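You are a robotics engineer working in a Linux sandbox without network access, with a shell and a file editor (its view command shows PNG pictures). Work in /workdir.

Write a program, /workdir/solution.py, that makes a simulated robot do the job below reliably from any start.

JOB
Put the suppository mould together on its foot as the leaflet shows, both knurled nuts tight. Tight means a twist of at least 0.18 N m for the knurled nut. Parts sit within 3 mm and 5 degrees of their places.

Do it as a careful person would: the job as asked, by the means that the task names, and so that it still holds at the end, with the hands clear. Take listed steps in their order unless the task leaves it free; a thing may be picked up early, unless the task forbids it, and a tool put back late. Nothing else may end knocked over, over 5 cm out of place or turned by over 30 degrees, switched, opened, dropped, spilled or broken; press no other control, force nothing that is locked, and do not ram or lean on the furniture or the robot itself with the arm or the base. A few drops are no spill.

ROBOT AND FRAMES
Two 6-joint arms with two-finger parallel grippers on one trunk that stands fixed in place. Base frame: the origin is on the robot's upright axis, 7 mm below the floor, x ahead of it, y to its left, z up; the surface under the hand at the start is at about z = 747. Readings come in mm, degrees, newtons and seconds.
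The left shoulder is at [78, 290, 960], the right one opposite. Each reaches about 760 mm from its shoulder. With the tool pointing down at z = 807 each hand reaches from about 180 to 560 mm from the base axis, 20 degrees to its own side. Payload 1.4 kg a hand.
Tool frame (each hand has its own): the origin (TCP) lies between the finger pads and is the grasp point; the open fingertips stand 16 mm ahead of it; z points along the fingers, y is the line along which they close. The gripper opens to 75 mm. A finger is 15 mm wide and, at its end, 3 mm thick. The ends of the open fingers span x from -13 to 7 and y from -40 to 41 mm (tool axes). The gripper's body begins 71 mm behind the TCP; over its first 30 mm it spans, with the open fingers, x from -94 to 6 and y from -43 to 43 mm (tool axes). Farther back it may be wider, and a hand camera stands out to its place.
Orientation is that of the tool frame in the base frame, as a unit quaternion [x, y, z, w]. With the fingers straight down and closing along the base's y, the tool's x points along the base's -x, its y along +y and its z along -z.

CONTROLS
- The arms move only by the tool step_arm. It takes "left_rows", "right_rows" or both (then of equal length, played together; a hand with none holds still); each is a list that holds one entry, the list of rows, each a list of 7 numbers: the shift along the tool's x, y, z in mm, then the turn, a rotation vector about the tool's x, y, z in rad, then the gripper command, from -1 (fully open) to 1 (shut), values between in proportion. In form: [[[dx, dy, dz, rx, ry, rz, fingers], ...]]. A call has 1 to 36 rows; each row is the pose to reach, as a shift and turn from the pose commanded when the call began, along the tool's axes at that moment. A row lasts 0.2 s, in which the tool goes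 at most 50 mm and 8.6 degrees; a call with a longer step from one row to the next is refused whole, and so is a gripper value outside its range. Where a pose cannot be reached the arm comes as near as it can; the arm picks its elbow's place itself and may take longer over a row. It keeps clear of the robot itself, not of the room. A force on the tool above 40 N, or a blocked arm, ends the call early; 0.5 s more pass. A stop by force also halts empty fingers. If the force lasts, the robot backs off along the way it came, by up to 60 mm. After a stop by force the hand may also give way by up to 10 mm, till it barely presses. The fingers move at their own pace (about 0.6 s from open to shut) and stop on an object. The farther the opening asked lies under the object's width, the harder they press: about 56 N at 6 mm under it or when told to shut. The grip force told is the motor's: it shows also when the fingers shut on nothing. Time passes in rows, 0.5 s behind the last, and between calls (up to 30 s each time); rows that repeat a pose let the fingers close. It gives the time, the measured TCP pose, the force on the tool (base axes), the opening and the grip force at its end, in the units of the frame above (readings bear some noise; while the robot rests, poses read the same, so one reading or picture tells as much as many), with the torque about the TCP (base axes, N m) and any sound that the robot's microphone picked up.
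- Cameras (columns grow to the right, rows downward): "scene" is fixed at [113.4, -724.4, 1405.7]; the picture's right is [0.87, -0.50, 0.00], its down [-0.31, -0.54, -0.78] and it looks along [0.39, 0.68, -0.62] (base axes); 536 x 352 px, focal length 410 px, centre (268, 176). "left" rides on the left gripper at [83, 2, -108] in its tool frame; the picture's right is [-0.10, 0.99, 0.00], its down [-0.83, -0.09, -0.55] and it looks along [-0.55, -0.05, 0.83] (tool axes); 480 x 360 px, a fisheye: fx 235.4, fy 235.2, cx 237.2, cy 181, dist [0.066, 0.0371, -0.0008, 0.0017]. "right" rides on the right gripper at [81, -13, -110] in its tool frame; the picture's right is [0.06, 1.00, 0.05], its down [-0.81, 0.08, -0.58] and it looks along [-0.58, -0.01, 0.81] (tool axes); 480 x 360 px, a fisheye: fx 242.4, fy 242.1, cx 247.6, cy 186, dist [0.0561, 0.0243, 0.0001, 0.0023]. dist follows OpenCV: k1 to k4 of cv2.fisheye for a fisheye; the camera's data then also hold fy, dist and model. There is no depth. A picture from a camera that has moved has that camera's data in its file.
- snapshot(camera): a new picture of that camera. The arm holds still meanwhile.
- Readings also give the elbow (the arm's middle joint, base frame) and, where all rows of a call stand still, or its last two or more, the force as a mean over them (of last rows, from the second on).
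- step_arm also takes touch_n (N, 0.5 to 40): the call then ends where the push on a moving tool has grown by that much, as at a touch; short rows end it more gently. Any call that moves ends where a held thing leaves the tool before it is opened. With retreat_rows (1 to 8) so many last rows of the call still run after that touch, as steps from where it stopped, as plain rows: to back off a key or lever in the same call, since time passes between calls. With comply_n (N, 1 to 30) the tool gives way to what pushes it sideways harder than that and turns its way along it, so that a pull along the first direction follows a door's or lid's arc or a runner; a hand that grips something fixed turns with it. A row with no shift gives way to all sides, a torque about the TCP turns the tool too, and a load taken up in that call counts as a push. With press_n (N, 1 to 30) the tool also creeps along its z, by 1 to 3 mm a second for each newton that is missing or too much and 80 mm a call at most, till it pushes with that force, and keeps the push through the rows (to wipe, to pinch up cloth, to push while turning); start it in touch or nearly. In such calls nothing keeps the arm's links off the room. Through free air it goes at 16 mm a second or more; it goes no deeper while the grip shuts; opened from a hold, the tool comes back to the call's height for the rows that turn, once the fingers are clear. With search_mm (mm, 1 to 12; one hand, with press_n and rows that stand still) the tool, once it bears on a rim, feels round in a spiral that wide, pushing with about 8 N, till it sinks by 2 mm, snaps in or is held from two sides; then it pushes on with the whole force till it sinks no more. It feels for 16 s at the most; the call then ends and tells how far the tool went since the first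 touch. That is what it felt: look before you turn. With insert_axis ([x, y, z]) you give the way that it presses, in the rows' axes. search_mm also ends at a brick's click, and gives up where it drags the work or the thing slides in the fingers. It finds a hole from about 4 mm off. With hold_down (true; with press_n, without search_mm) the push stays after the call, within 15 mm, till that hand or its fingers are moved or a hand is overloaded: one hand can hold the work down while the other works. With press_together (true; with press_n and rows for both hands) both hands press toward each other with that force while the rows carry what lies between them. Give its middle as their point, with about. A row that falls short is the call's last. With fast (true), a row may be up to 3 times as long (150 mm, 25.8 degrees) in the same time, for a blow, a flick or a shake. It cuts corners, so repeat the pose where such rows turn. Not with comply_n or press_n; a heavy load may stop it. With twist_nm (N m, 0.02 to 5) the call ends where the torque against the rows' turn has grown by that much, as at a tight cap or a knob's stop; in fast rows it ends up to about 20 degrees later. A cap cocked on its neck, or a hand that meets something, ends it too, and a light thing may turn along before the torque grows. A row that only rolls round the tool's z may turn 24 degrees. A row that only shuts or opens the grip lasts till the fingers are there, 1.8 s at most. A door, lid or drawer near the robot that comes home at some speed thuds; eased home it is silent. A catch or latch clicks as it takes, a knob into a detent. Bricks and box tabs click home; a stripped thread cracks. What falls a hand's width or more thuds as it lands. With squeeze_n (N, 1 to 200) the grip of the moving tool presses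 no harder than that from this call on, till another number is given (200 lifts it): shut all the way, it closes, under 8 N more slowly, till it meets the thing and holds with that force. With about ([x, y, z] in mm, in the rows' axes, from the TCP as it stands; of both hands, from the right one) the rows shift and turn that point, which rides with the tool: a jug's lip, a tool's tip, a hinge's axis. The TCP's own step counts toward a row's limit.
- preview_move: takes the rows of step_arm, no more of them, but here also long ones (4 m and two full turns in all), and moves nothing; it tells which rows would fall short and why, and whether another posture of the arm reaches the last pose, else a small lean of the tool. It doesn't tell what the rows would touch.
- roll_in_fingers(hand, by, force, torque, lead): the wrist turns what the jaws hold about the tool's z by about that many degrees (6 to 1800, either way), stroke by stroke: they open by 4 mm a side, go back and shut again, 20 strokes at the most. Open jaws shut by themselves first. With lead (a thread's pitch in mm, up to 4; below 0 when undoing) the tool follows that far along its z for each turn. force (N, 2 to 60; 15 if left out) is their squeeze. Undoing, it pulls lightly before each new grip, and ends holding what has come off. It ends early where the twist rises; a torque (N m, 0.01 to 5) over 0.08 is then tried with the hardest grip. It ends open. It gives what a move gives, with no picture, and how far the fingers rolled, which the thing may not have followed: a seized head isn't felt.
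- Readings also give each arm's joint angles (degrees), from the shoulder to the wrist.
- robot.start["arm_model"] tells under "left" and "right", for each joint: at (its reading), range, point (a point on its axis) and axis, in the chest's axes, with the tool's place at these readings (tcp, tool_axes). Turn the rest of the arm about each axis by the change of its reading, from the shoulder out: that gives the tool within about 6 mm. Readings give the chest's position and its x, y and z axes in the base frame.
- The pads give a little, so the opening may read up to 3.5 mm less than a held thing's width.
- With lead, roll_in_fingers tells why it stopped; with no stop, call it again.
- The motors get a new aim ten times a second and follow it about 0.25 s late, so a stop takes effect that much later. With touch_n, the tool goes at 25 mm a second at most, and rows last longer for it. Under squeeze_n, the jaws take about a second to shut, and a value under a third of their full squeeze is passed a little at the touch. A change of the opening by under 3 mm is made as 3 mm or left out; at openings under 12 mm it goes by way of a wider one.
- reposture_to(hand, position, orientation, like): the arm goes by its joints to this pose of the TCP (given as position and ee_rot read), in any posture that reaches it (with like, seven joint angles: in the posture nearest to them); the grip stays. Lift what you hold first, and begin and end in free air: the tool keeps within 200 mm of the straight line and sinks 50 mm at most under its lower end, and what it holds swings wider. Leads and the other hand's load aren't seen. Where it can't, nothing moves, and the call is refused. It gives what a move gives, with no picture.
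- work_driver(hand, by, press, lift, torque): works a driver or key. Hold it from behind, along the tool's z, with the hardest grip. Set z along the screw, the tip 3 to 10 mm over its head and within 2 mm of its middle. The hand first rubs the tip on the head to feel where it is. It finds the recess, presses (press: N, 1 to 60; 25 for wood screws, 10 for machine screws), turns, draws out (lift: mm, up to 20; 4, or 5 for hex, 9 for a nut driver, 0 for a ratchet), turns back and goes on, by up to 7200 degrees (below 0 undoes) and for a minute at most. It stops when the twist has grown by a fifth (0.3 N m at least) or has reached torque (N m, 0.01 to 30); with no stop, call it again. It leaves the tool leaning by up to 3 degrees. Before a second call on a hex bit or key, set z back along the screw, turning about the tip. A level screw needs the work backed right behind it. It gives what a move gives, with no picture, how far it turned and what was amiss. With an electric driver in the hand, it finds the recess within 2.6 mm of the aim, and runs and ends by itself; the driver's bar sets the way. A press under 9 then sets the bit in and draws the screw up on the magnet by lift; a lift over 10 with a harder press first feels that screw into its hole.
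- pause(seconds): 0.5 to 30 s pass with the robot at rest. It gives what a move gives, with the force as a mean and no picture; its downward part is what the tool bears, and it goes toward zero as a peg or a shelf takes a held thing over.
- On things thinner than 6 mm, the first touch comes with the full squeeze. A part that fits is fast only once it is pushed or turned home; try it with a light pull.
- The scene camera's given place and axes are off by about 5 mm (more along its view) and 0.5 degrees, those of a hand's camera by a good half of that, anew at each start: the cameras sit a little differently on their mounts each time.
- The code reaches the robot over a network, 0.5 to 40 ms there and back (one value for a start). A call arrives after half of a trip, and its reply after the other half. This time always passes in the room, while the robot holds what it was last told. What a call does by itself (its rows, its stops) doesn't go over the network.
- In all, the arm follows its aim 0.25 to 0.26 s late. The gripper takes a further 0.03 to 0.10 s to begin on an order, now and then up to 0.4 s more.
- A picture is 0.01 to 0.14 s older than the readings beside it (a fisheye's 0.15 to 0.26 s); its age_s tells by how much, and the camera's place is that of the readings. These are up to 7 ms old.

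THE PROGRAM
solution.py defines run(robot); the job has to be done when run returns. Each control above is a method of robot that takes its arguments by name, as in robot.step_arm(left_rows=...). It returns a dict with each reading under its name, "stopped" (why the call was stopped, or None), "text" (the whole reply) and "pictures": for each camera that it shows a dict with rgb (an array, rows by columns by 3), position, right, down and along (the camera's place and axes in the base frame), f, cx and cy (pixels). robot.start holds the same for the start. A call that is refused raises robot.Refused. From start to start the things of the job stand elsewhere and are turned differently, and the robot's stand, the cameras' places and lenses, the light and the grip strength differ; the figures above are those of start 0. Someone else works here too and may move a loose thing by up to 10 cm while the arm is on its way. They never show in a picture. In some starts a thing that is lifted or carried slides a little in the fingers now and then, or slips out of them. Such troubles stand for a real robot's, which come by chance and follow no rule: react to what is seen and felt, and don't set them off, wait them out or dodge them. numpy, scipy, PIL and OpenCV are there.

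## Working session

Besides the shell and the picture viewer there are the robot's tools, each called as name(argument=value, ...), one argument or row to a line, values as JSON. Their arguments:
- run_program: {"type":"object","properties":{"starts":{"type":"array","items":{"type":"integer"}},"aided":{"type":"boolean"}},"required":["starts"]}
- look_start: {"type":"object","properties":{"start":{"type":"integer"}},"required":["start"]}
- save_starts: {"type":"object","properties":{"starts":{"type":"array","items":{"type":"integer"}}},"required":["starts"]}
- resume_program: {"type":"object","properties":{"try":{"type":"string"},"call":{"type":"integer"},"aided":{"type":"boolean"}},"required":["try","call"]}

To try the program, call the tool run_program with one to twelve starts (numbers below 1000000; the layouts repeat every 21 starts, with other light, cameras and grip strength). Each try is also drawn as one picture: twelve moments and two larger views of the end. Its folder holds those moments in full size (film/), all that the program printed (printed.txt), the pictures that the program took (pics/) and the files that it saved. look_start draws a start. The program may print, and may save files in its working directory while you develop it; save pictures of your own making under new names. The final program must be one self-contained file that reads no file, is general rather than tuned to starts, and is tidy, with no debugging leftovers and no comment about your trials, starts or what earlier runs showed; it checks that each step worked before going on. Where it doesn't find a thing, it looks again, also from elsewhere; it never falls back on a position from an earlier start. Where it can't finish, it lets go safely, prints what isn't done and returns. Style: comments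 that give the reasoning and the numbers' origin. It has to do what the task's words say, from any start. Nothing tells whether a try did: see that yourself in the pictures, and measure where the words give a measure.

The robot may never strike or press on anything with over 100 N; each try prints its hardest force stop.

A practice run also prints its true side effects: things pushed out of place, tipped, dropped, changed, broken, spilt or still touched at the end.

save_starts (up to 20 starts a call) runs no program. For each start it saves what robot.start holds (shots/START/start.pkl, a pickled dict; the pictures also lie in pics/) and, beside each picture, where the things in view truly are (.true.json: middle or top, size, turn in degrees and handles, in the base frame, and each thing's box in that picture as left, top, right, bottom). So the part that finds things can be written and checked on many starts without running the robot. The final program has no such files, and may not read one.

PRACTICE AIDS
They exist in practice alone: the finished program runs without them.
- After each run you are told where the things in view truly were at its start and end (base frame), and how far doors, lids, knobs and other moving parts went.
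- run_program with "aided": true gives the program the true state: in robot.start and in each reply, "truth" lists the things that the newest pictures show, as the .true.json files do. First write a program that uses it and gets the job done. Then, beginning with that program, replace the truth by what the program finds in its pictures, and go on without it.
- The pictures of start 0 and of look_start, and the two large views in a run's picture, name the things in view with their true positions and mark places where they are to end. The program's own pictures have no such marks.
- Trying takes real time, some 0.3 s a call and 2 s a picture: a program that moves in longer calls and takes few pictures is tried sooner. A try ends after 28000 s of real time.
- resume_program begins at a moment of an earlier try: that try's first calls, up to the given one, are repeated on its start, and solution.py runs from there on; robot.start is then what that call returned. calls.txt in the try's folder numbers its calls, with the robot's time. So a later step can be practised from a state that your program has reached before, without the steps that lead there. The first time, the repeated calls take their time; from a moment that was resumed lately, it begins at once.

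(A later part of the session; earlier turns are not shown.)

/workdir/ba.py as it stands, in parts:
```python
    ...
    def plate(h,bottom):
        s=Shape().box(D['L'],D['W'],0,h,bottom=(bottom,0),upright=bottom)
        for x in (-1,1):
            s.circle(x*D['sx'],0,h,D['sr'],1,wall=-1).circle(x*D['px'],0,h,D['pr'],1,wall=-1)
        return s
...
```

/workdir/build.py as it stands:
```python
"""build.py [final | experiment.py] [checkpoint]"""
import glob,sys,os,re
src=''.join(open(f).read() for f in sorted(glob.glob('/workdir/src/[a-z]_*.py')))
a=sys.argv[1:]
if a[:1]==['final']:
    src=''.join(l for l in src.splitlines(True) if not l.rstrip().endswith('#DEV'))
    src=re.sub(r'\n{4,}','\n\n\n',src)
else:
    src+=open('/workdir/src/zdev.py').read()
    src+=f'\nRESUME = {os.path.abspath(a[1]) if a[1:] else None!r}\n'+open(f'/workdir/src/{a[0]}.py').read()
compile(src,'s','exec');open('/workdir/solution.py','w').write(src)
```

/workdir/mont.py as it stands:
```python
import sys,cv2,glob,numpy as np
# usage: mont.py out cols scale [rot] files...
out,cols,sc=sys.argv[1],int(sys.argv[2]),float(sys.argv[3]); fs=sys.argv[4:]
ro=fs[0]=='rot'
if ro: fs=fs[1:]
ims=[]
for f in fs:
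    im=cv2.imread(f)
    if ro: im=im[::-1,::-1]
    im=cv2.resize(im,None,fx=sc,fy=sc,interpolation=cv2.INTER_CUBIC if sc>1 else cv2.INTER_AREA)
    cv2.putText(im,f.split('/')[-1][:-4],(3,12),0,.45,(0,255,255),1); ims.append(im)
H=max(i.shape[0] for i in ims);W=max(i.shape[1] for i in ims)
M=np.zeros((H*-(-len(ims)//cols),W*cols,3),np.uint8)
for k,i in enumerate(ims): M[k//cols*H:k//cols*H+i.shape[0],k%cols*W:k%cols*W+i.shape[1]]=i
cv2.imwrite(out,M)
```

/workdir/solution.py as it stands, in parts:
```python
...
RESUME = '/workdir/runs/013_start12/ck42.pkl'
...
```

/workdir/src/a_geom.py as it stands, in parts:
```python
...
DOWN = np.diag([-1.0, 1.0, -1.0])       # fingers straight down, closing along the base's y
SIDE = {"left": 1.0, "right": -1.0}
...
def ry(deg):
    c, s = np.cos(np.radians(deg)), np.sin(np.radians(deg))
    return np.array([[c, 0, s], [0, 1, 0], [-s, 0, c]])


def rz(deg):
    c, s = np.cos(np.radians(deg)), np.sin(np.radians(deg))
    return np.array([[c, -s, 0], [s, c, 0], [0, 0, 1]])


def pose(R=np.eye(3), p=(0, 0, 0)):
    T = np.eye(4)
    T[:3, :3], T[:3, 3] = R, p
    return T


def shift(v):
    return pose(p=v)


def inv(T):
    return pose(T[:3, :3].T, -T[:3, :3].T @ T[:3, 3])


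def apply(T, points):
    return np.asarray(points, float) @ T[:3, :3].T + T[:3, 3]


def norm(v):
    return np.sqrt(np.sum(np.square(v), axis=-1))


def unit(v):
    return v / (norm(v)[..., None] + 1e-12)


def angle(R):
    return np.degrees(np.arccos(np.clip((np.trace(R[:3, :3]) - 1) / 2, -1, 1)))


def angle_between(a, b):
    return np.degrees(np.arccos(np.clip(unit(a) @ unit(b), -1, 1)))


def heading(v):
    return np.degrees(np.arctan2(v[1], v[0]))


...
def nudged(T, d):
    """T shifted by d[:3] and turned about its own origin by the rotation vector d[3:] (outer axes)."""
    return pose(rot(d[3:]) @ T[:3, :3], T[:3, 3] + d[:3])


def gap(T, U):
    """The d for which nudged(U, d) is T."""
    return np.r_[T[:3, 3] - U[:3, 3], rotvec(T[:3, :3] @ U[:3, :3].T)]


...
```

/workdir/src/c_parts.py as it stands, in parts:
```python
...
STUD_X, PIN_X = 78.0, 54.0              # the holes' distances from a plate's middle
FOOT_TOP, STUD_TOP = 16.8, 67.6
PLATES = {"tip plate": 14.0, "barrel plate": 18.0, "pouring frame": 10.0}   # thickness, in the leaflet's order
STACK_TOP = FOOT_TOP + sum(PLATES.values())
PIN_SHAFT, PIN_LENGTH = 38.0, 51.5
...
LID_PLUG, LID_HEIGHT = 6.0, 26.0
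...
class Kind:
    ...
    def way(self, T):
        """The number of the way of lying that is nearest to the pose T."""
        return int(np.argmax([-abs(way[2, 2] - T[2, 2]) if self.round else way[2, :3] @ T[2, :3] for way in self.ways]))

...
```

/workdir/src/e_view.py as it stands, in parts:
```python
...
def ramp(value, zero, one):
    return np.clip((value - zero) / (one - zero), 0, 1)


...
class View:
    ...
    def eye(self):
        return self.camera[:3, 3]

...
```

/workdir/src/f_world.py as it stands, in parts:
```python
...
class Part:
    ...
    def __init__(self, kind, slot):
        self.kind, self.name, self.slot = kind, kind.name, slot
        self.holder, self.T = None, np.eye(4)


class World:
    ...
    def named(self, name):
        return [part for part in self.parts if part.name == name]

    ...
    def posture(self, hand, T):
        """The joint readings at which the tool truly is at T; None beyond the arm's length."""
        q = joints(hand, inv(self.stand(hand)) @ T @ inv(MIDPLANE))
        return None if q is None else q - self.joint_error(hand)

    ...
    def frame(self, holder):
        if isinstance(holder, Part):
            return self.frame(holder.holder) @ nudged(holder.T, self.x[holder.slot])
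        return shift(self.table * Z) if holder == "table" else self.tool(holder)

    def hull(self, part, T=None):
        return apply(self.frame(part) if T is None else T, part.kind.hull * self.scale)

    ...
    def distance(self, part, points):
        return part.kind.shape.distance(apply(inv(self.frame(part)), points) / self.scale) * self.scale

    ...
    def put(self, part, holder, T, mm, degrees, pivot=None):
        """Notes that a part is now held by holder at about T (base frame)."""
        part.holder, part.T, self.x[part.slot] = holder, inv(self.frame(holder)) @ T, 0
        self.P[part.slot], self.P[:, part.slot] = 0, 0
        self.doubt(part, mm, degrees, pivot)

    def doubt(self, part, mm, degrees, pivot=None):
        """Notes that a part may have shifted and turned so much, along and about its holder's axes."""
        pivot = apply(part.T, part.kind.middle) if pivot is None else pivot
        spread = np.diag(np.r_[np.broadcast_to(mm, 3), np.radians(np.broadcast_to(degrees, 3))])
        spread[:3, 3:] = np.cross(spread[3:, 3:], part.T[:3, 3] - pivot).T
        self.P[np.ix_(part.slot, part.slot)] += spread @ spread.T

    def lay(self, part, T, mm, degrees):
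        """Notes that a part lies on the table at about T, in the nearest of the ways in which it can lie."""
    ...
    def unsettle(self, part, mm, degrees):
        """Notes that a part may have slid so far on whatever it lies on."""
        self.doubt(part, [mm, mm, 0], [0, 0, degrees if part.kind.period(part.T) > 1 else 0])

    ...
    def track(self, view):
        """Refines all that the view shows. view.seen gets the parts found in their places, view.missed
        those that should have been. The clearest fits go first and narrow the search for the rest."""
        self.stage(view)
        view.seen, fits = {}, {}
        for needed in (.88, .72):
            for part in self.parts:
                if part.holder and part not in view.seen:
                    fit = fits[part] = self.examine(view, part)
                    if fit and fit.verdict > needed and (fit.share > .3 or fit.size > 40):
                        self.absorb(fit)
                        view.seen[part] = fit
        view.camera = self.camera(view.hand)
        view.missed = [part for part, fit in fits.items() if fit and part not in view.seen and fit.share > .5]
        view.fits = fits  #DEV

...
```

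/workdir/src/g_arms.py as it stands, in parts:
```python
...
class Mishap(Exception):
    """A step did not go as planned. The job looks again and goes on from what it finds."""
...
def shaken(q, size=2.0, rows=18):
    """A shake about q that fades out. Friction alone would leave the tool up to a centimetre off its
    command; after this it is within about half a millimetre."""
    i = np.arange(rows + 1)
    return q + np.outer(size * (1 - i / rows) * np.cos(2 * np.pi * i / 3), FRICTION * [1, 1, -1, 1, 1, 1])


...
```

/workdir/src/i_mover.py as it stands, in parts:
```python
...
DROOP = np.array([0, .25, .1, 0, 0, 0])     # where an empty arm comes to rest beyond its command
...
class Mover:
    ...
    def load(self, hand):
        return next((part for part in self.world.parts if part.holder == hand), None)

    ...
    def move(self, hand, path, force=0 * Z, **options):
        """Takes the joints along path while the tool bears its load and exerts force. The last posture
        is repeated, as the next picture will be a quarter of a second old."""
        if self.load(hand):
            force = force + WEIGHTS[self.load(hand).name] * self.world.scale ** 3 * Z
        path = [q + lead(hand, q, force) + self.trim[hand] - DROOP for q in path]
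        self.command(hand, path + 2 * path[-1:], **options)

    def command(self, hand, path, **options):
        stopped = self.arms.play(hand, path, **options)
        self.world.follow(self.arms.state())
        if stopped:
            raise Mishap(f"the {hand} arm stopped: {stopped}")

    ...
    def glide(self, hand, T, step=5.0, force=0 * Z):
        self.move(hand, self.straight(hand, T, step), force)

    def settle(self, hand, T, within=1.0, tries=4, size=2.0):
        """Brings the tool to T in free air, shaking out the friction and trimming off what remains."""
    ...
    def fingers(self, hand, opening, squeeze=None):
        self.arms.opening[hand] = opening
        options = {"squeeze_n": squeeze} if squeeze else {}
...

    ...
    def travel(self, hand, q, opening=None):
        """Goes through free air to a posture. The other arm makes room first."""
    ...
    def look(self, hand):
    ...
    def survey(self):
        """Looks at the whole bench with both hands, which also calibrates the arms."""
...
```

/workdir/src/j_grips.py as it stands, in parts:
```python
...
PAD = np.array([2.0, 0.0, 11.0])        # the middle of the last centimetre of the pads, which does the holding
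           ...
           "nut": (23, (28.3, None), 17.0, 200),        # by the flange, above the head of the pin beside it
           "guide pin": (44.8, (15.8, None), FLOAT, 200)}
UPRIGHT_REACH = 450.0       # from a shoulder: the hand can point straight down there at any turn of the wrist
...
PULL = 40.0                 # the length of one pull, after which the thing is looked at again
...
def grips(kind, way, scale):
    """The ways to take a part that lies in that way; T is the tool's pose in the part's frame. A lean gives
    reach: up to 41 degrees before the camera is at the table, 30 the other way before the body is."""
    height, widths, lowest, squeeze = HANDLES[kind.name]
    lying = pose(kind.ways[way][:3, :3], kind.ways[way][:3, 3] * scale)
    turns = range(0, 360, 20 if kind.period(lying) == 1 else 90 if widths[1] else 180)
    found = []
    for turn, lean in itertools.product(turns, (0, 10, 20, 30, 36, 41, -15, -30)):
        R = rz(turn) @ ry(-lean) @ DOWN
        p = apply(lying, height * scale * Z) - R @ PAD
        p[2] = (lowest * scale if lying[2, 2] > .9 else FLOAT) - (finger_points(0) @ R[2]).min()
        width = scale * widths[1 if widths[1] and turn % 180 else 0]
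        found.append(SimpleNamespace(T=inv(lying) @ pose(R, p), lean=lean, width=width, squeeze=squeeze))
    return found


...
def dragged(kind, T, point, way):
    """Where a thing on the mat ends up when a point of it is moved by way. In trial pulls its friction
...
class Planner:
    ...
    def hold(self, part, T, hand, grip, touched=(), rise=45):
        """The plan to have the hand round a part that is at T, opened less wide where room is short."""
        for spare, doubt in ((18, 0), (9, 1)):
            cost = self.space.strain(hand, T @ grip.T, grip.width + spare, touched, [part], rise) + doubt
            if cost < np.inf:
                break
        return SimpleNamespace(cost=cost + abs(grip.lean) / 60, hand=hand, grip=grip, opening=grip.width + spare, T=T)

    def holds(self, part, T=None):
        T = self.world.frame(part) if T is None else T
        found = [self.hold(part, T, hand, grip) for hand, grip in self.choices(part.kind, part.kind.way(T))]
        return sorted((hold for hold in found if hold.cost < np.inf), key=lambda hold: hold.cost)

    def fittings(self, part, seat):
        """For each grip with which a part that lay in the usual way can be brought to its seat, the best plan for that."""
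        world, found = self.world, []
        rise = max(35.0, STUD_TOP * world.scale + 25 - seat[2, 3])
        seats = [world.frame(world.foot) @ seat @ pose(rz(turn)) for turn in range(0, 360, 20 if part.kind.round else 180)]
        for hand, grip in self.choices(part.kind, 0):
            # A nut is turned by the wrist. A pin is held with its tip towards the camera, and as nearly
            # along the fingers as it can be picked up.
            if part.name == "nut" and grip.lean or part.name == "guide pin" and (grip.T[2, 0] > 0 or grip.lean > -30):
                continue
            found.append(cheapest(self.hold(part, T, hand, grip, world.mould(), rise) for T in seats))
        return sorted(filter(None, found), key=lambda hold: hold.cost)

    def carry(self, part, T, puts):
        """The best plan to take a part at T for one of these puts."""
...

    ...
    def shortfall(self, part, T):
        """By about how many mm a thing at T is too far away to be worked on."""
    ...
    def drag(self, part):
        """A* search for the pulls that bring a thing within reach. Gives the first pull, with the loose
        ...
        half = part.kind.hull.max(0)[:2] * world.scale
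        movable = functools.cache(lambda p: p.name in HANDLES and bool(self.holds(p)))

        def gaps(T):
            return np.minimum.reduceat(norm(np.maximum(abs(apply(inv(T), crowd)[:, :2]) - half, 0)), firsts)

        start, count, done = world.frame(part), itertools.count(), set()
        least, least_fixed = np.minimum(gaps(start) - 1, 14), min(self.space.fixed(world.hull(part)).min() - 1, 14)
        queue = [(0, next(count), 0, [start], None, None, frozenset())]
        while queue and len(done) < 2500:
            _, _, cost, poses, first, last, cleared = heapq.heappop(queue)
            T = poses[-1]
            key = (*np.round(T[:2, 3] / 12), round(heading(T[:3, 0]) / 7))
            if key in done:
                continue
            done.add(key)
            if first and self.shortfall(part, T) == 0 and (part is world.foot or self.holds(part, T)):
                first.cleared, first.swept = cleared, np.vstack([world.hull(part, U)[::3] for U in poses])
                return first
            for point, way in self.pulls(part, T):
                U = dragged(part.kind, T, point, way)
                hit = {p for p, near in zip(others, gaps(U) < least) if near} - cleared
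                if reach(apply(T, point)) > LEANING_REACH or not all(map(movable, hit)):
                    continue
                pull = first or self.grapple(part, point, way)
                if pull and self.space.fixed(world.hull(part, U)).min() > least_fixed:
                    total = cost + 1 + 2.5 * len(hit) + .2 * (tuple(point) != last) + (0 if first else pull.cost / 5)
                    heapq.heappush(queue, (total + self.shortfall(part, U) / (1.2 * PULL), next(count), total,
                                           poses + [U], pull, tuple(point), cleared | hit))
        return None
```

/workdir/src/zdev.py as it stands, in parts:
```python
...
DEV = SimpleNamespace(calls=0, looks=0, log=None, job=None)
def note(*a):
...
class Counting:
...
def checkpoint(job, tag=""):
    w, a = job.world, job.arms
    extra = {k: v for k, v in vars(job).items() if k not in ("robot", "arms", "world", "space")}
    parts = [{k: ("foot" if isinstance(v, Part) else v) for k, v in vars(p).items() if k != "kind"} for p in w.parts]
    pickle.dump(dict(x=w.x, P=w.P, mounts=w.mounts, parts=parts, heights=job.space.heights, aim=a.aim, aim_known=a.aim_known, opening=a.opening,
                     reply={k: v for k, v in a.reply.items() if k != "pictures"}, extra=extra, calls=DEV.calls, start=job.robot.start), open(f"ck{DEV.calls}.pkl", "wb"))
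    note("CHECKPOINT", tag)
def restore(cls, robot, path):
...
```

View /workdir/v/m.png

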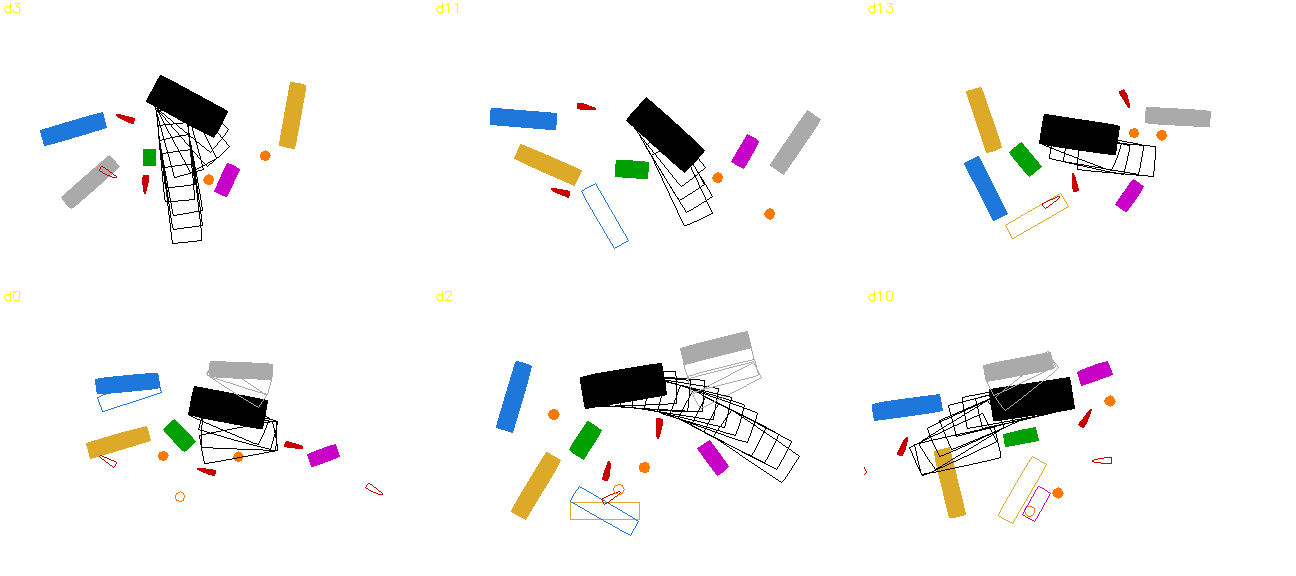

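```bash
cd /workdir && python3 - <<'E'
s=open('src/j_grips.py').read()
s=s.replace('''    found = []
    for turn, lean in itertools.product(turns, (0, 10, 20, 30, 36, 41, -15, -30)):
        R = rz(turn) @ ry(-lean) @ DOWN
''','''    skews = (0, -35, 35) if kind.name == "guide pin" and way == 0 else (0,)     # its head is about as long as wide
    found = []
    for turn, skew, lean in itertools.product(turns, skews, (0, 10, 20, 30, 36, 41, -15, -30)):
        R = rz(turn + skew) @ ry(-lean) @ DOWN
''').replace("lean=lean, width","lean=lean, skew=skew, width")
s=s.replace('''        return SimpleNamespace(cost=cost + abs(grip.lean) / 60, hand''','''        cost += abs(grip.lean) / 60 + abs(grip.skew) / 12
        return SimpleNamespace(cost=cost, hand''')
s=s.replace('''(grip.T[2, 0] > 0 or grip.lean > -30):''','''(grip.T[2, 0] > 0 or grip.lean > -30 or grip.skew):''')
s=s.replace('''                    total = cost + 1 + 2.5 * len(hit) + .2 * (tuple(point) != last) + (0 if first else pull.cost / 5)
                    heapq.heappush(queue, (total + self.shortfall(part, U) / (1.2 * PULL), next(count), total,
                                           poses + [U], pull, tuple(point), cleared | hit))''','''                    total = cost + 1 + len(hit) + (0 if first else pull.cost / 5)
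                    ahead = self.shortfall(part, U) / (1.2 * PULL) + (part is world.foot) * ramp(angle(inv(start) @ U), 25, 45)
                    heapq.heappush(queue, (total + ahead, next(count), total, poses + [U], pull, cleared | hit))''')
s=s.replace("[start], None, None, frozenset())]","[start], None, frozenset())]").replace("poses, first, last, cleared","poses, first, cleared")
s=s.replace('''        T = self.world.frame(part) if T is None else T
        found = [self.hold''','''        if part.holder in SIDE:
            return [SimpleNamespace(cost=0, hand=part.holder, grip=SimpleNamespace(**{**vars(part.grip), "T": inv(part.T)}))]
        T = self.world.frame(part) if T is None else T
        found = [self.hold''')
open('src/j_grips.py','w').write(s)
s=open('src/f_world.py').read()
s=s.replace("self.holder, self.T = None, np.eye(4)","self.holder, self.T, self.grip = None, np.eye(4), None")
open('src/f_world.py','w').write(s)
E
cat > src/k_handle.py <<'E'


# ----------------------------------------------------------------------------------------------
# Handling parts on the table
# ----------------------------------------------------------------------------------------------

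class Handler(Mover):
    def behold(self, hand, part):
        if part not in self.look(hand).seen:
            raise Mishap(f"the {part.name} is not where it was")

    def reach_for(self, hand, part, T, opening):
        """Brings the open hand to the pose T in the part's frame, looking twice on the way down."""
        world = self.world
        self.travel(hand, self.posture(hand, shift(45 * Z) @ world.frame(part) @ T), opening)
        world.unsettle(part, 1.0, 1.0)
        self.behold(hand, part)
        self.settle(hand, shift(25 * Z) @ world.frame(part) @ T, within=2.5)
        self.behold(hand, part)
        self.glide(hand, shift(3 * Z) @ world.frame(part) @ T)
        self.settle(hand, world.frame(part) @ T, within=1.2, tries=3, size=1.5)

    def lift(self, hand, height=45):
        self.glide(hand, shift(height * Z) @ self.world.tool(hand))

    def relax(self, hand):
        """Commands the joints to where they are, so that the hand does not spring away when it lets go."""
        self.trim[hand] = np.zeros(6)
        self.command(hand, [self.arms.q(hand) - DROOP] * 2)

    def pick(self, part, take):
        world, hand, grip = self.world, take.hand, take.grip
        note("pick", hand, part.name, grip.lean, grip.skew)  #DEV
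        self.reach_for(hand, part, grip.T, take.opening)
        opening = self.fingers(hand, 0, grip.squeeze)
        note("  shut", opening, grip.width)  #DEV
        if not -5 < opening - grip.width < 3 + abs(grip.skew) / 8:
            raise Mishap(f"the {part.name} is not between the fingers")
        world.unsettle(part, 1.0, 2.0 + abs(grip.skew) / 2)
        self.look(hand)
        # The pads centre the part and square it up; where it sits between them was just seen.
        d = gap(inv(world.tool(hand)) @ world.frame(part), inv(grip.T))
        note("  in hand", d[:3], np.degrees(d[3:]))  #DEV
        held = nudged(inv(grip.T), d if grip.skew else d * [1, 0, 1, 0, 1, 0])
        world.put(part, hand, world.tool(hand) @ held, [.6, .3, .6], [.5, 1.0, .3], PAD)
        part.grip = grip
        self.lift(hand)
        self.behold(hand, part)

    def lower(self, part, T, size=1.5):
        """Lowers a held part to T with a fading shake, which also lets it find its way past a rim that
        it just catches. Gives how far above T it stays."""
        hand = part.holder
        q = self.posture(hand, T @ inv(part.T))
        path = shaken(q, size)
        self.move(hand, path + np.outer(ramp(np.arange(len(path)), 9, 0), self.arms.q(hand) - q))
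        d = gap(self.world.frame(part), T)
        note("  lower", d[:3], np.degrees(d[3:]), self.arms.reply[hand + "_ft_force"])  #DEV
        return d[2]

    def set_down(self, part, put):
        world, hand = self.world, put.hand
        note("set down", part.name, put.T[:3, 3])  #DEV
        tool = put.T @ put.grip.T
        self.travel(hand, self.posture(hand, shift(45 * Z) @ tool))
        self.behold(hand, part)
        T = tool @ part.T
        T = shift((world.table - world.hull(part, T)[:, 2].min()) * Z) @ T
        self.glide(hand, shift(10 * Z) @ T @ inv(part.T))
        self.lower(part, shift(-3 * Z) @ T, 1.2)
        self.relax(hand)
        self.fingers(hand, put.opening)
        world.lay(part, world.frame(part), 1.5, 4)
        self.lift(hand)
        self.behold(hand, part)

    def haul(self, hand, way, force):
        """Drags what the hand has hold of by the vector way. The arm is so soft that it has to lead by
        centimetres, so the pull is adjusted stage by stage to how far it has stayed behind."""
        start, stages = self.world.tool(hand), 1 + int(norm(way) / 14)
        self.trim[hand] = np.zeros(6)
        for stage in range(1, stages + 7):
            goal = shift(way * min(stage / stages, 1)) @ start
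            self.move(hand, shaken(self.posture(hand, goal), 1.0, 6), force)
            lag = gap(goal, self.world.tool(hand))[:3]
            note("  haul", force, lag)  #DEV
            if stage >= stages and lag @ unit(way) < 6:
                break
            force = force + .1 * np.clip(lag, -15, 15) * [1, 1, 0]
        self.relax(hand)
        return gap(self.world.tool(hand), start)[:3] * [1, 1, 0]

    def pull(self, part, plan):
        world, hand = self.world, plan.hand
        note("pull", hand, part.name, plan.point, plan.way, "lean", angle_between(plan.T[:3, 2], -Z), plan.run_up)  #DEV
        self.reach_for(hand, part, plan.T, plan.opening)
        if part is world.foot and not 4 < self.fingers(hand, 0, 200) < 11:
            raise Mishap("the stud is not between the fingers")
        # The foot takes about 10 N lengthwise and half that when one end swings; a fingertip has to bear down on a plate.
        T, along = world.frame(part), unit(plan.way)
        force = (5 + 4 * (along @ T[:3, 0]) ** 2) * along - Z if part is world.foot else 3 * along - 2.5 * Z
        moved = self.haul(hand, plan.way + plan.run_up * along, force) - plan.run_up * along
        world.lay(part, dragged(part.kind, T, plan.point, moved), 3 + plan.run_up / 3, 1)
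        world.doubt(part, 0, [0, 0, 6], apply(part.T, plan.point))
        T = world.frame(part)  #DEV
        self.fingers(hand, plan.opening)
        self.lift(hand)
        self.behold(hand, part)
        note("  moved", moved, "surprise", gap(world.frame(part), T)[[0, 1, 5]] * [1, 1, 57])  #DEV
E
cat > src/l_job.py <<'E'


# ----------------------------------------------------------------------------------------------
# The job
# ----------------------------------------------------------------------------------------------

def leaflet():
    """The steps in the leaflet's order: the part, its place on the foot, and how far above that place
    it first meets a stud or a rim."""
    heights = FOOT_TOP + np.cumsum([0, *PLATES.values()])
    steps = [(name, 0, z, STUD_TOP - z) for name, z in zip(PLATES, heights)]
    steps += [("guide pin", x, STACK_TOP - PIN_SHAFT, PIN_SHAFT) for x in (-PIN_X, PIN_X)]
    steps += [("nut", x, STACK_TOP, STUD_TOP - STACK_TOP) for x in (-STUD_X, STUD_X)]
    steps += [("lid", 0, STACK_TOP - LID_PLUG, LID_PLUG)]
    return [SimpleNamespace(name=name, place=np.array([x, 0, z]), mouth=mouth, done=False) for name, x, z, mouth in steps]


class Job(Handler):
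    def __init__(self, robot):
        super().__init__(robot)
        self.planner, self.steps = Planner(self.world, self.space), leaflet()

    def relay(self, part, fittings=(), keep_off=()):
        plan = self.planner.relay(part, fittings, keep_off)
        if plan:
            if part.holder == "table":
                self.pick(part, plan.take)
            self.set_down(part, plan.put)
        return bool(plan)

    def draw_near(self, part):
        plan = self.planner.drag(part)
        if plan and plan.cleared:
            nearest = min(plan.cleared, key=lambda p: self.world.distance(part, self.world.hull(p)).min())
            return self.relay(nearest, keep_off=[plan.swept])
        if plan:
            self.pull(part, plan)
        return bool(plan)

    def fit(self, part, step, put):
        world, hand = self.world, put.hand
        seat, mouth = inv(world.frame(world.foot)) @ put.T, step.mouth * world.scale
        note("fit", part.name)  #DEV

        def above(height):
            return world.frame(world.foot) @ pose(seat[:3, :3], step.place * world.scale + height * Z)

        seat[:3, :3] = rz(20 * round(heading(seat[:3, 0]) / 20))
        self.travel(hand, self.posture(hand, above(mouth + 25) @ inv(part.T)))
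        self.behold(hand, part)
        checkpoint(self, "over " + part.name)  #DEV
        for _ in range(5):
            self.settle(hand, above(mouth + 8) @ inv(part.T))
            self.behold(hand, part)
            if self.lower(part, above(mouth - 7)) < 3 or part.name == "nut":
                break
        else:
            raise Mishap(f"the {part.name} does not go in")
        if part.name == "nut":
            checkpoint(self, "nut on")
            raise SystemExit
        rest = 8 if part.name == "guide pin" else -3
        for height in np.linspace(mouth - 7, rest, 2 + int(mouth / 20))[1:]:
            self.lower(part, above(height), 1.2)
        self.relax(hand)
        self.fingers(hand, put.opening)
        world.put(part, world.foot, above(0), .5, .5)
        self.lift(hand, 60)
        self.look(hand)
        note("  seated", gap(world.frame(part), above(0)) * [1, 1, 1, 57, 57, 57])  #DEV
        step.done = True

    def advance(self, step):
        world, planner = self.world, self.planner
        if planner.shortfall(world.foot, world.frame(world.foot)) > (15 if self.steps[0].done else 0):
            return self.draw_near(world.foot)
        parts = [part for part in world.named(step.name) if part.holder == "table"]
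        fittings = planner.fittings(parts[0], shift(step.place * world.scale))
        for part in parts:
            plan = planner.carry(part, world.frame(part), fittings)
            if plan:
                self.pick(part, plan.take)
                self.fit(part, step, plan.put)
                return True
        return any(self.relay(part, fittings) for part in parts) or step.name in PLATES and self.draw_near(parts[0])
E
sed -i 's/"robot", "arms", "world", "space")/"robot", "arms", "world", "space", "planner")/' src/zdev.py
cat > src/x3.py <<'E'
def run(robot):
    robot = Counting(robot)
    try:
        if RESUME: job = restore(Job, robot, RESUME)
        else: job = Job(robot); job.survey()
        for step in job.steps:
            while not step.done:
                checkpoint(job, step.name)
                if not job.advance(step): print("stuck"); return
    except BaseException: print(traceback.format_exc()[-500:])
E
python3 build.py x3
```

```text
(no output)
```

run_program(
  starts=[12],
  aided=true,
)

```text
start 12: the program ran to its end; ended at 212 s after 74 calls; force stops 0; side effects: sm pin1 is still touched; picture: runs/015_start12/film.png
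truly, at the start (base frame, mm): tip plate middle [353.0, 78.0, 756.0], turned -83.0 degrees; barrel plate middle [563.0, -298.0, 758.0], turned 5.0 degrees; pouring frame middle [498.0, 152.0, 754.0], turned 173.0 degrees; guide pin middle [510.0, 254.0, 755.0], turned -18.0 degrees; guide pin middle [437.0, -142.0, 755.0], turned 52.0 degrees; dust lid middle [438.0, -403.0, 762.0], turned 6.0 degrees; knurled nut middle [420.0, -179.0, 763.0], turned -170.0 degrees; knurled nut middle [344.0, -170.0, 763.0], turned -20.0 degrees; pin block middle [437.0, -3.0, 766.0], turned -79.0 degrees; mould foot middle [563.0, -134.0, 782.0], turned -90.0 degrees
truly, at the end (base frame, mm): tip plate middle [353.0, 78.0, 756.0], turned -83.0 degrees; barrel plate middle [348.0, -562.0, 758.0], turned 0.0 degrees; pouring frame middle [498.0, 152.0, 754.0], turned 173.0 degrees; guide pin middle [510.0, 254.0, 755.0], turned -18.0 degrees; guide pin middle [434.0, -142.0, 794.0], turned 52.0 degrees; dust lid middle [438.0, -403.0, 762.0], turned 6.0 degrees; knurled nut middle [420.0, -179.0, 763.0], turned -170.0 degrees; knurled nut middle [344.0, -170.0, 763.0], turned -20.0 degrees; mould foot middle [563.0, -134.0, 782.0], turned -90.0 degrees; pin block middle [437.0, -3.0, 766.0], turned -79.0 degrees; leaflet middle [749.0, -58.0, 872.0], turned -88.0 degrees
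solution.py", line 1619, in draw_near
    return self.relay(nearest, keep_off=[plan.swept])
           ~~~~~~~~~~^^^^^^^^^^^^^^^^^^^^^^^^^^^^^^^^
  File "solution.py", line 1611, in relay
    self.pick(part, plan.take)
    ~~~~~~~~~^^^^^^^^^^^^^^^^^
  File "solution.py", line 1523, in pick
    self.behold(hand, part)
    ~~~~~~~~~~~^^^^^^^^^^^^
  File "solution.py", line 1485, in behold
    raise Mishap(f"the {part.name} is not where it was")
<run_path>.Mishap: the guide pin is not where it was
```

```bash
cd /workdir && R=$(ls -d runs/* | tail -1); echo $R; grep -vE "settle|haul|look|shut" $R/notes.txt | cut -c1-120; tail -3 $R/notes.txt
```

```text
runs/015_start12
42 CHECKPOINT tip plate
42 pick right barrel plate 10 0
52   in hand [-1.46  0.1   0.1 ] [ 0.08 -0.37  0.01]
54 set down barrel plate [ 340.   -560.    750.03]
58   lower [ 3.34 -3.34  5.43] [-0.78 -0.69  0.  ] [0.2, 0.1, -2.7]
62 CHECKPOINT tip plate
62 pick left guide pin 30 0
72   in hand [-0.39  1.58  0.28] [-0.26 -0.14  0.  ]
72   look l !barr:0.56/0.6/1.6 pin :0.82/0.3/0.4 nut:0.91/1.0/1.1 nut:0.88/1.0/0.3 !guid:0.66/0.5/1.4
72   in hand [-0.39  1.58  0.28] [-0.26 -0.14  0.  ]
74   look l pin :0.76/0.3/1.6 nut:0.89/1.0/0.5 nut:0.90/1.0/0.3 !guid:0.70/0.5/0.6
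```

```bash
cd /workdir && cat > zoom.py <<'E'
"""zoom.py run call... : centre crops of look overlays"""
import sys,cv2,numpy as np,glob
R=sorted(glob.glob(f'runs/{sys.argv[1]}*'))[0] if not glob.glob(f'runs/{sys.argv[1]}') else 'runs/'+sys.argv[1];ims=[]
for c in sys.argv[2:]:
    full=c.endswith('f');im=cv2.imread(f'{R}/look{int(c.rstrip("f")):04d}.jpg')
    im=cv2.resize(im,(640,480),interpolation=cv2.INTER_AREA) if full else cv2.resize(im[230:550,320:600],(420,480),interpolation=cv2.INTER_CUBIC)
    cv2.putText(im,c,(3,15),0,.5,(0,255,255));ims.append(im)
cv2.imwrite('v/m.png',np.hstack(ims))
E
python3 zoom.py 015 72f 72 74
```

```text
(no output)
```

View /workdir/v/m.png

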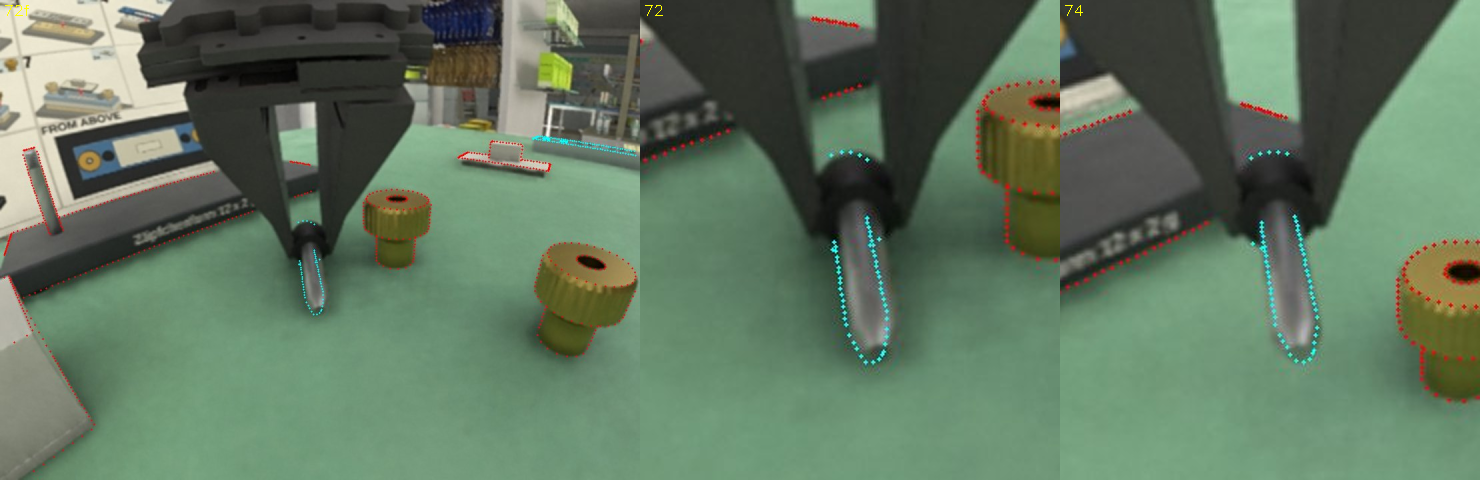

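```bash
cd /workdir && python3 - <<'E'
s=open('src/f_world.py').read()
s=s.replace("if fit and fit.verdict > needed and (","if fit and fit.verdict > needed - .15 * (part.holder in SIDE) and (")
open('src/f_world.py','w').write(s)
s=open('src/k_handle.py').read()
s=s.replace('''        part.grip = grip
        self.lift(hand)
        self.behold(hand, part)''','''        part.grip = grip
        self.lift(hand)
        self.look(hand)''').replace('''shift(45 * Z) @ tool))
        self.behold(hand, part)''','''shift(45 * Z) @ tool))
        self.look(hand)''')
open('src/k_handle.py','w').write(s)
E
cat > n.sh <<'E'
#!/bin/bash
# n.sh [run] [exclude-regex] [tail]
R=$(ls -d runs/${1:-}* | tail -1); echo $R; grep -vE "${2:-settle|haul|look|shut}" $R/notes.txt | tail -${3:-70} | cut -c1-130; echo ...; tail -2 $R/notes.txt | cut -c1-200
E
chmod +x n.sh; sed -i 's/format_exc()\[-500:\]/format_exc()[-200:]/' src/x3.py; python3 build.py x3 runs/015_start12/ck62.pkl
```

```text
(no output)
```

resume_program(
  try="015_start12",
  call=62,
  aided=true,
)

```text
start 12: the program ran to its end; ended at 607 s after 148 calls; force stops 0; side effects: sm tips is still touched; picture: runs/016_start12/film.png
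truly, at the start (base frame, mm): tip plate middle [353.0, 78.0, 756.0], turned -83.0 degrees; barrel plate middle [563.0, -298.0, 758.0], turned 5.0 degrees; pouring frame middle [498.0, 152.0, 754.0], turned 173.0 degrees; guide pin middle [510.0, 254.0, 755.0], turned -18.0 degrees; guide pin middle [437.0, -142.0, 755.0], turned 52.0 degrees; dust lid middle [438.0, -403.0, 762.0], turned 6.0 degrees; knurled nut middle [420.0, -179.0, 763.0], turned -170.0 degrees; knurled nut middle [344.0, -170.0, 763.0], turned -20.0 degrees; pin block middle [437.0, -3.0, 766.0], turned -79.0 degrees; mould foot middle [563.0, -134.0, 782.0], turned -90.0 degrees
truly, at the end (base frame, mm): tip plate middle [486.0, -192.0, 824.0], turned -83.0 degrees; barrel plate middle [348.0, -562.0, 758.0], turned 0.0 degrees; pouring frame middle [498.0, 152.0, 754.0], turned 173.0 degrees; guide pin middle [510.0, 254.0, 755.0], turned -18.0 degrees; guide pin middle [449.0, 319.0, 755.0], turned 88.0 degrees; dust lid middle [438.0, -403.0, 762.0], turned 6.0 degrees; knurled nut middle [266.0, 2.0, 763.0], turned -170.0 degrees; knurled nut middle [344.0, -170.0, 763.0], turned -20.0 degrees; mould foot middle [483.0, -193.0, 782.0], turned -83.0 degrees; pin block middle [437.0, -3.0, 766.0], turned -79.0 degrees; leaflet middle [749.0, -58.0, 872.0], turned -88.0 degrees
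it(part, step, plan.put)
    ~~~~~~~~^^^^^^^^^^^^^^^^^^^^^^
  File "solution.py", line 1642, in fit
    raise Mishap(f"the {part.name} does not go in")
<run_path>.Mishap: the tip plate does not go in
```

```bash
cd /workdir && ./n.sh
```

```text
runs/016_start12
62 CHECKPOINT tip plate
62 pick left guide pin 30 0
71   in hand [0.58 1.25 0.39] [-0.33  0.14 -0.17]
73 set down guide pin [414.43 320.   751.38]
78   lower [4.6  0.53 4.66] [ 0.06 -0.98 -0.08] [0.1, 0.0, 0.5]
82 CHECKPOINT tip plate
82 pull right foot [-77.59   0.    39.79] [-34.64 -20.     0.  ] lean 0.03 0
99   moved [-31.58  -8.72  -0.  ] surprise [ 1.3   0.43 -0.43]
99 CHECKPOINT tip plate
99 pick right nut 0 0
108   in hand [1.35 0.16 0.9 ] [-0.09  0.08  0.13]
110 set down nut [260.     0.   748.83]
114   lower [1.89 3.15 4.82] [ 0.75 -0.41  0.08] [-0.4, -0.1, 0.5]
118 CHECKPOINT tip plate
118 pull right foot [-77.61   0.    39.8 ] [-20.   -34.64   0.  ] lean 0.02 0
134   moved [-15.47 -27.72  -0.  ] surprise [ 4.92  0.24 -3.8 ]
134 CHECKPOINT tip plate
134 pull right foot [-77.6   0.   39.8] [-20.   -34.64   0.  ] lean 0.00 0
151   moved [-17.78 -25.51  -0.  ] surprise [-0.08  3.21  3.62]
151 CHECKPOINT tip plate
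151 pull right foot [77.6   0.   39.79] [-34.64 -20.     0.  ] lean 15.00 0
166   moved [-35.07  -6.8   -0.  ] surprise [ 1.57  1.77 -0.57]
166 CHECKPOINT tip plate
166 pull right foot [77.59  0.   39.79] [-40.   0.   0.] lean 0.00 0
180   moved [-41.05   8.22  -0.  ] surprise [0.01 0.37 0.07]
180 CHECKPOINT tip plate
180 pick right tip plate 0 0
190   in hand [ 0.53  0.16 -0.94] [-0.22 -0.01  0.07]
192 fit tip plate
194 CHECKPOINT over tip plate
198   lower [2.62 1.27 6.53] [ 0.21 -0.8   0.02] [0.1, 0.8, -1.6]
201   lower [2.43 0.78 6.61] [ 0.2  -0.6  -0.13] [0.5, 0.2, -1.9]
204   lower [2.21 0.84 6.28] [ 0.33 -0.55  0.11] [0.2, 0.8, -1.6]
207   lower [2.7  1.15 6.19] [ 0.21 -0.93  0.09] [0.5, 0.1, -1.4]
210   lower [2.23 1.55 7.31] [ 0.27 -0.77  0.15] [-0.9, -0.7, -1.9]
...
209   look r foot:1.00/0.2/0.9 tip :1.00/0.7/0.2
210   lower [2.23 1.55 7.31] [ 0.27 -0.77  0.15] [-0.9, -0.7, -1.9]
```

```bash
cd /workdir && python3 - <<'E'
s=open('src/k_handle.py').read()
s=s.replace('''    def lower(self, part, T, size=1.5):
        """Lowers a held part to T with a fading shake, which also lets it find its way past a rim that
        it just catches. Gives how far above T it stays."""''','''    def lower(self, part, T, push=0.0, size=1.5):
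        """Lowers a held part to T with a fading shake and bears down on it. Where nothing holds it up, it
        sinks some 4 mm more for each newton. Gives how far above T it ends."""''').replace("self.arms.q(hand) - q))\n        d = gap(self.world.frame(part), T)","self.arms.q(hand) - q), -push * Z)\n        d = gap(self.world.frame(part), T)")
s=s.replace("self.lower(part, shift(-3 * Z) @ T, 1.2)","self.lower(part, T, 1.0, 1.2)")
open('src/k_handle.py','w').write(s)
E
cat > src/x4.py <<'E'
def run(robot):
    robot = Counting(robot)
    try:
        job = restore(Job, robot, RESUME); w = job.world; h = "right"; part = job.load(h); step = next(s for s in job.steps if not s.done)
        R = rz(20 * round(heading((inv(w.frame(w.foot)) @ w.frame(part))[:3, 0]) / 20)); mouth = step.mouth * w.scale
        def above(height, dx=0, dy=0): return w.frame(w.foot) @ pose(R, step.place * w.scale + [dx, dy, height])
        for dx, dy in [(0, 0), (0, 0), (0, 0), (1, 0), (-1, 0), (0, 1), (0, -1), (2, 0), (-2, 0), (0, 2), (0, -2), (3, 0), (-3, 0), (0, 3), (0, -3)]:
            job.settle(h, above(mouth + 6) @ inv(part.T)); job.look(h)
            job.lower(part, above(mouth, dx, dy), 1.5); d = gap(inv(w.frame(w.foot)) @ w.frame(part), inv(w.frame(w.foot)) @ above(mouth))
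            note("RES", dx, dy, d[:3], np.degrees(d[3:])); job.look(h)
            job.lower(part, above(mouth + 6))
    except BaseException: print(traceback.format_exc()[-200:])
E
python3 build.py x4 runs/016_start12/ck194.pkl
```

```text
(no output)
```

resume_program(
  try="016_start12",
  call=194,
)

```text
start 12: the program ran to its end; ended at 825 s after 84 calls; force stops 0; side effects: sm tips is still touched; picture: runs/017_start12/film.png
truly, at the start (base frame, mm): tip plate middle [353.0, 78.0, 756.0], turned -83.0 degrees; barrel plate middle [563.0, -298.0, 758.0], turned 5.0 degrees; pouring frame middle [498.0, 152.0, 754.0], turned 173.0 degrees; guide pin middle [510.0, 254.0, 755.0], turned -18.0 degrees; guide pin middle [437.0, -142.0, 755.0], turned 52.0 degrees; dust lid middle [438.0, -403.0, 762.0], turned 6.0 degrees; knurled nut middle [420.0, -179.0, 763.0], turned -170.0 degrees; knurled nut middle [344.0, -170.0, 763.0], turned -20.0 degrees; pin block middle [437.0, -3.0, 766.0], turned -79.0 degrees; mould foot middle [563.0, -134.0, 782.0], turned -90.0 degrees
truly, at the end (base frame, mm): tip plate middle [484.0, -193.0, 827.0], turned -83.0 degrees; barrel plate middle [348.0, -562.0, 758.0], turned 0.0 degrees; pouring frame middle [498.0, 152.0, 754.0], turned 173.0 degrees; guide pin middle [510.0, 254.0, 755.0], turned -18.0 degrees; guide pin middle [449.0, 319.0, 755.0], turned 88.0 degrees; dust lid middle [438.0, -403.0, 762.0], turned 6.0 degrees; knurled nut middle [266.0, 2.0, 763.0], turned -170.0 degrees; knurled nut middle [344.0, -170.0, 763.0], turned -20.0 degrees; mould foot middle [483.0, -193.0, 782.0], turned -83.0 degrees; pin block middle [437.0, -3.0, 766.0], turned -79.0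 degrees; leaflet middle [749.0, -58.0, 872.0], turned -88.0 degrees
```

```bash
cd /workdir && head -2 runs/016_start12/calls.txt; tail -1 runs/016_start12/calls.txt; ./n.sh "" "settle|look|lower"
```

```text
1 1.8 s reposture_to
2 3.2 s reposture_to
210 607.3 s step_arm
runs/017_start12
197 RES 0 0 [1.4  0.11 0.12] [ 0.1  -0.38  0.09]
203 RES 0 0 [1.42 0.99 2.36] [ 0.18 -0.44  0.03]
209 RES 0 0 [ 1.45 -0.08  1.13] [-0.11 -0.4   0.1 ]
214 RES 1 0 [ 1.88 -0.65  2.19] [-0.08 -0.39 -0.07]
219 RES -1 0 [0.69 0.38 0.56] [ 0.24 -0.4   0.02]
225 RES 0 1 [0.35 1.58 0.02] [ 0.27 -0.22 -0.01]
231 RES 0 -1 [ 1.15 -0.94  1.84] [ 0.04 -0.47  0.  ]
237 RES 2 0 [1.24 1.41 0.32] [ 0.2  -0.3  -0.05]
242 RES -2 0 [-0.21  1.24 -0.14] [ 0.26 -0.41  0.09]
247 RES 0 2 [-0.51  2.8  -0.62] [ 0.31 -0.05  0.03]
252 RES 0 -2 [ 0.66 -0.53  1.24] [ 0.26 -0.44  0.01]
258 RES 3 0 [2.8  1.18 1.91] [ 0.07 -0.46 -0.02]
264 RES -3 0 [-1.45  1.52  0.66] [ 0.2  -0.21  0.04]
270 RES 0 3 [ 1.29  1.29 -3.96] [-0.24 -0.52  0.08]
276 RES 0 -3 [ 1.41 -1.71  0.95] [ 0.07 -0.52 -0.1 ]
...
277   look r foot:1.00/0.3/1.1 tip :1.00/0.7/0.1
278   lower [-0.19  0.69 -1.76] [ 0.27  0.18 -0.15] [0.4, -0.6, -3.0]
```

```bash
cd /workdir && grep -A3 "^270 RES" runs/017_start12/notes.txt; R=runs/017_start12; python3 mont.py v/m.png 2 0.9 $R/look0196.jpg $R/look0271.jpg
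```

```text
270 RES 0 3 [ 1.29  1.29 -3.96] [-0.24 -0.52  0.08]
271   look r foot:1.00/0.3/0.8 tip :1.00/0.7/0.1
272   lower [-1.05 -0.54 -2.35] [ 0.05  0.09 -0.24] [0.5, 0.9, -3.8]
273   settle [0.61 0.38 1.41] [-0.05 -0.09  0.08] lag [ 0.05 -0.02 -0.29  0.24  0.08 -0.03]
```

View /workdir/v/m.png

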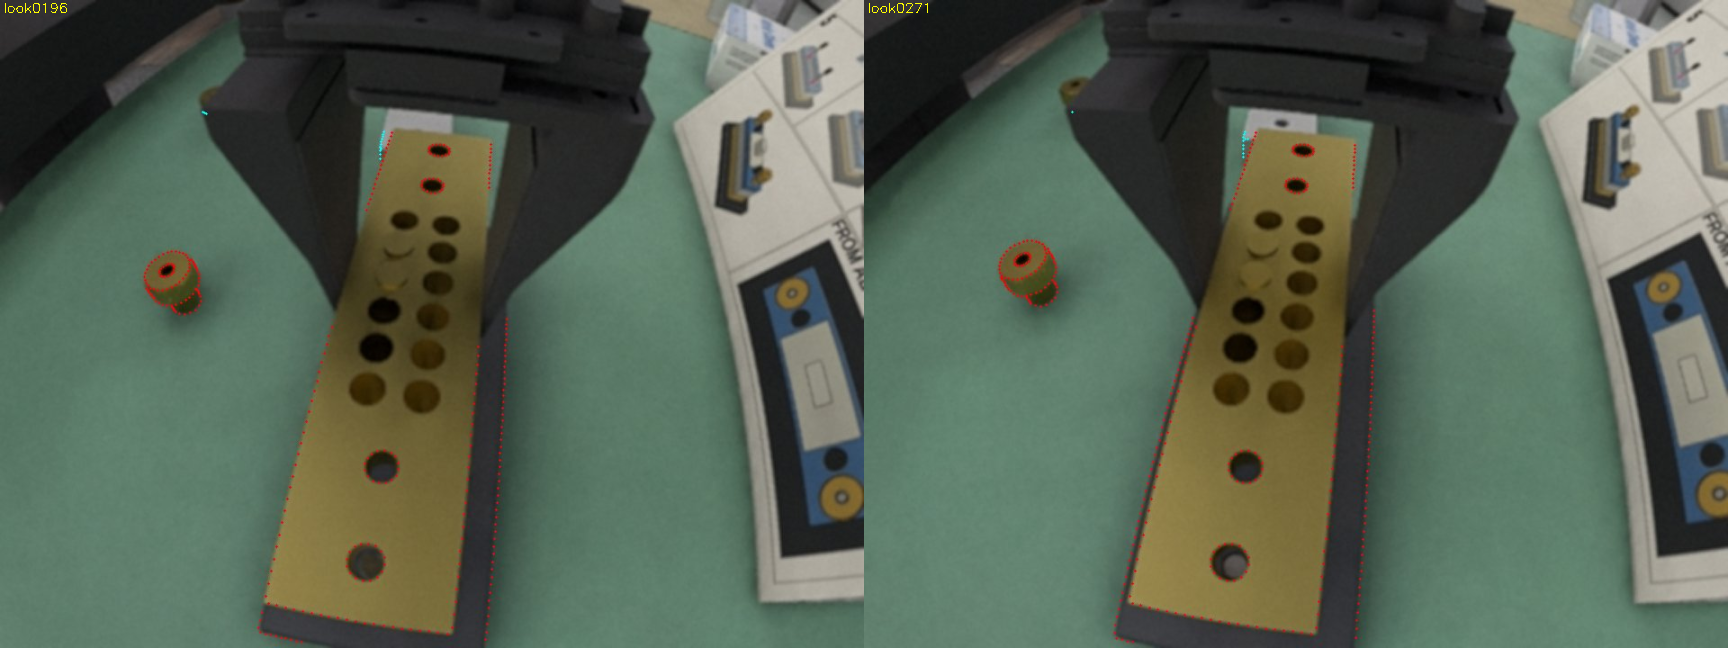

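```bash
cd /workdir && cat > src/x4.py <<'E'
def run(robot):
    robot = Counting(robot)
    try:
        job = restore(Job, robot, RESUME); w = job.world; h = "right"; part = job.load(h); step = next(s for s in job.steps if not s.done)
        R = rz(20 * round(heading((inv(w.frame(w.foot)) @ w.frame(part))[:3, 0]) / 20)); mouth = step.mouth * w.scale
        def above(height, dx=0, dy=0): return w.frame(w.foot) @ pose(R, step.place * w.scale + [dx, dy, height])
        def off(): return gap(inv(w.frame(w.foot)) @ w.frame(part), inv(w.frame(w.foot)) @ above(mouth))[[0, 1, 2, 4, 5]] * [1, 1, 1, 57, 57]
        for dx, dy in [(0, 0), (0, 0), (0, 0), (0, 1), (0, 1), (0, -1), (2, 0), (-2, 0), (0, 2), (0, -2), (3, 0), (-3, 0), (0, 4), (0, -3)]:
            job.settle(h, above(mouth + 6) @ inv(part.T)); job.look(h)
            job.lower(part, above(mouth + 1, dx, dy), 1.5); a = off(); job.look(h); b = off()
            job.lower(part, above(mouth + 1, dx, dy), 4, 2); job.look(h)
            note("RES", dx, dy, a[:3], b, off())
            job.lower(part, above(mouth + 6))
    except BaseException: print(traceback.format_exc()[-200:])
E
python3 build.py x4 runs/016_start12/ck194.pkl
```

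```text
(no output)
```

resume_program(
  try="016_start12",
  call=194,
)

```text
start 12: the program ran to its end; ended at 851 s after 102 calls; force stops 0; side effects: sm tips is still touched; picture: runs/018_start12/film.png
truly, at the start (base frame, mm): tip plate middle [353.0, 78.0, 756.0], turned -83.0 degrees; barrel plate middle [563.0, -298.0, 758.0], turned 5.0 degrees; pouring frame middle [498.0, 152.0, 754.0], turned 173.0 degrees; guide pin middle [510.0, 254.0, 755.0], turned -18.0 degrees; guide pin middle [437.0, -142.0, 755.0], turned 52.0 degrees; dust lid middle [438.0, -403.0, 762.0], turned 6.0 degrees; knurled nut middle [420.0, -179.0, 763.0], turned -170.0 degrees; knurled nut middle [344.0, -170.0, 763.0], turned -20.0 degrees; pin block middle [437.0, -3.0, 766.0], turned -79.0 degrees; mould foot middle [563.0, -134.0, 782.0], turned -90.0 degrees
truly, at the end (base frame, mm): tip plate middle [483.0, -194.0, 827.0], turned -83.0 degrees; barrel plate middle [348.0, -562.0, 758.0], turned 0.0 degrees; pouring frame middle [498.0, 152.0, 754.0], turned 173.0 degrees; guide pin middle [510.0, 254.0, 755.0], turned -18.0 degrees; guide pin middle [449.0, 319.0, 755.0], turned 88.0 degrees; dust lid middle [438.0, -403.0, 762.0], turned 6.0 degrees; knurled nut middle [266.0, 2.0, 763.0], turned -170.0 degrees; knurled nut middle [344.0, -170.0, 763.0], turned -20.0 degrees; mould foot middle [483.0, -193.0, 782.0], turned -83.0 degrees; pin block middle [437.0, -3.0, 766.0], turned -79.0 degrees; leaflet middle [749.0, -58.0, 872.0], turned -88.0 degrees
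```

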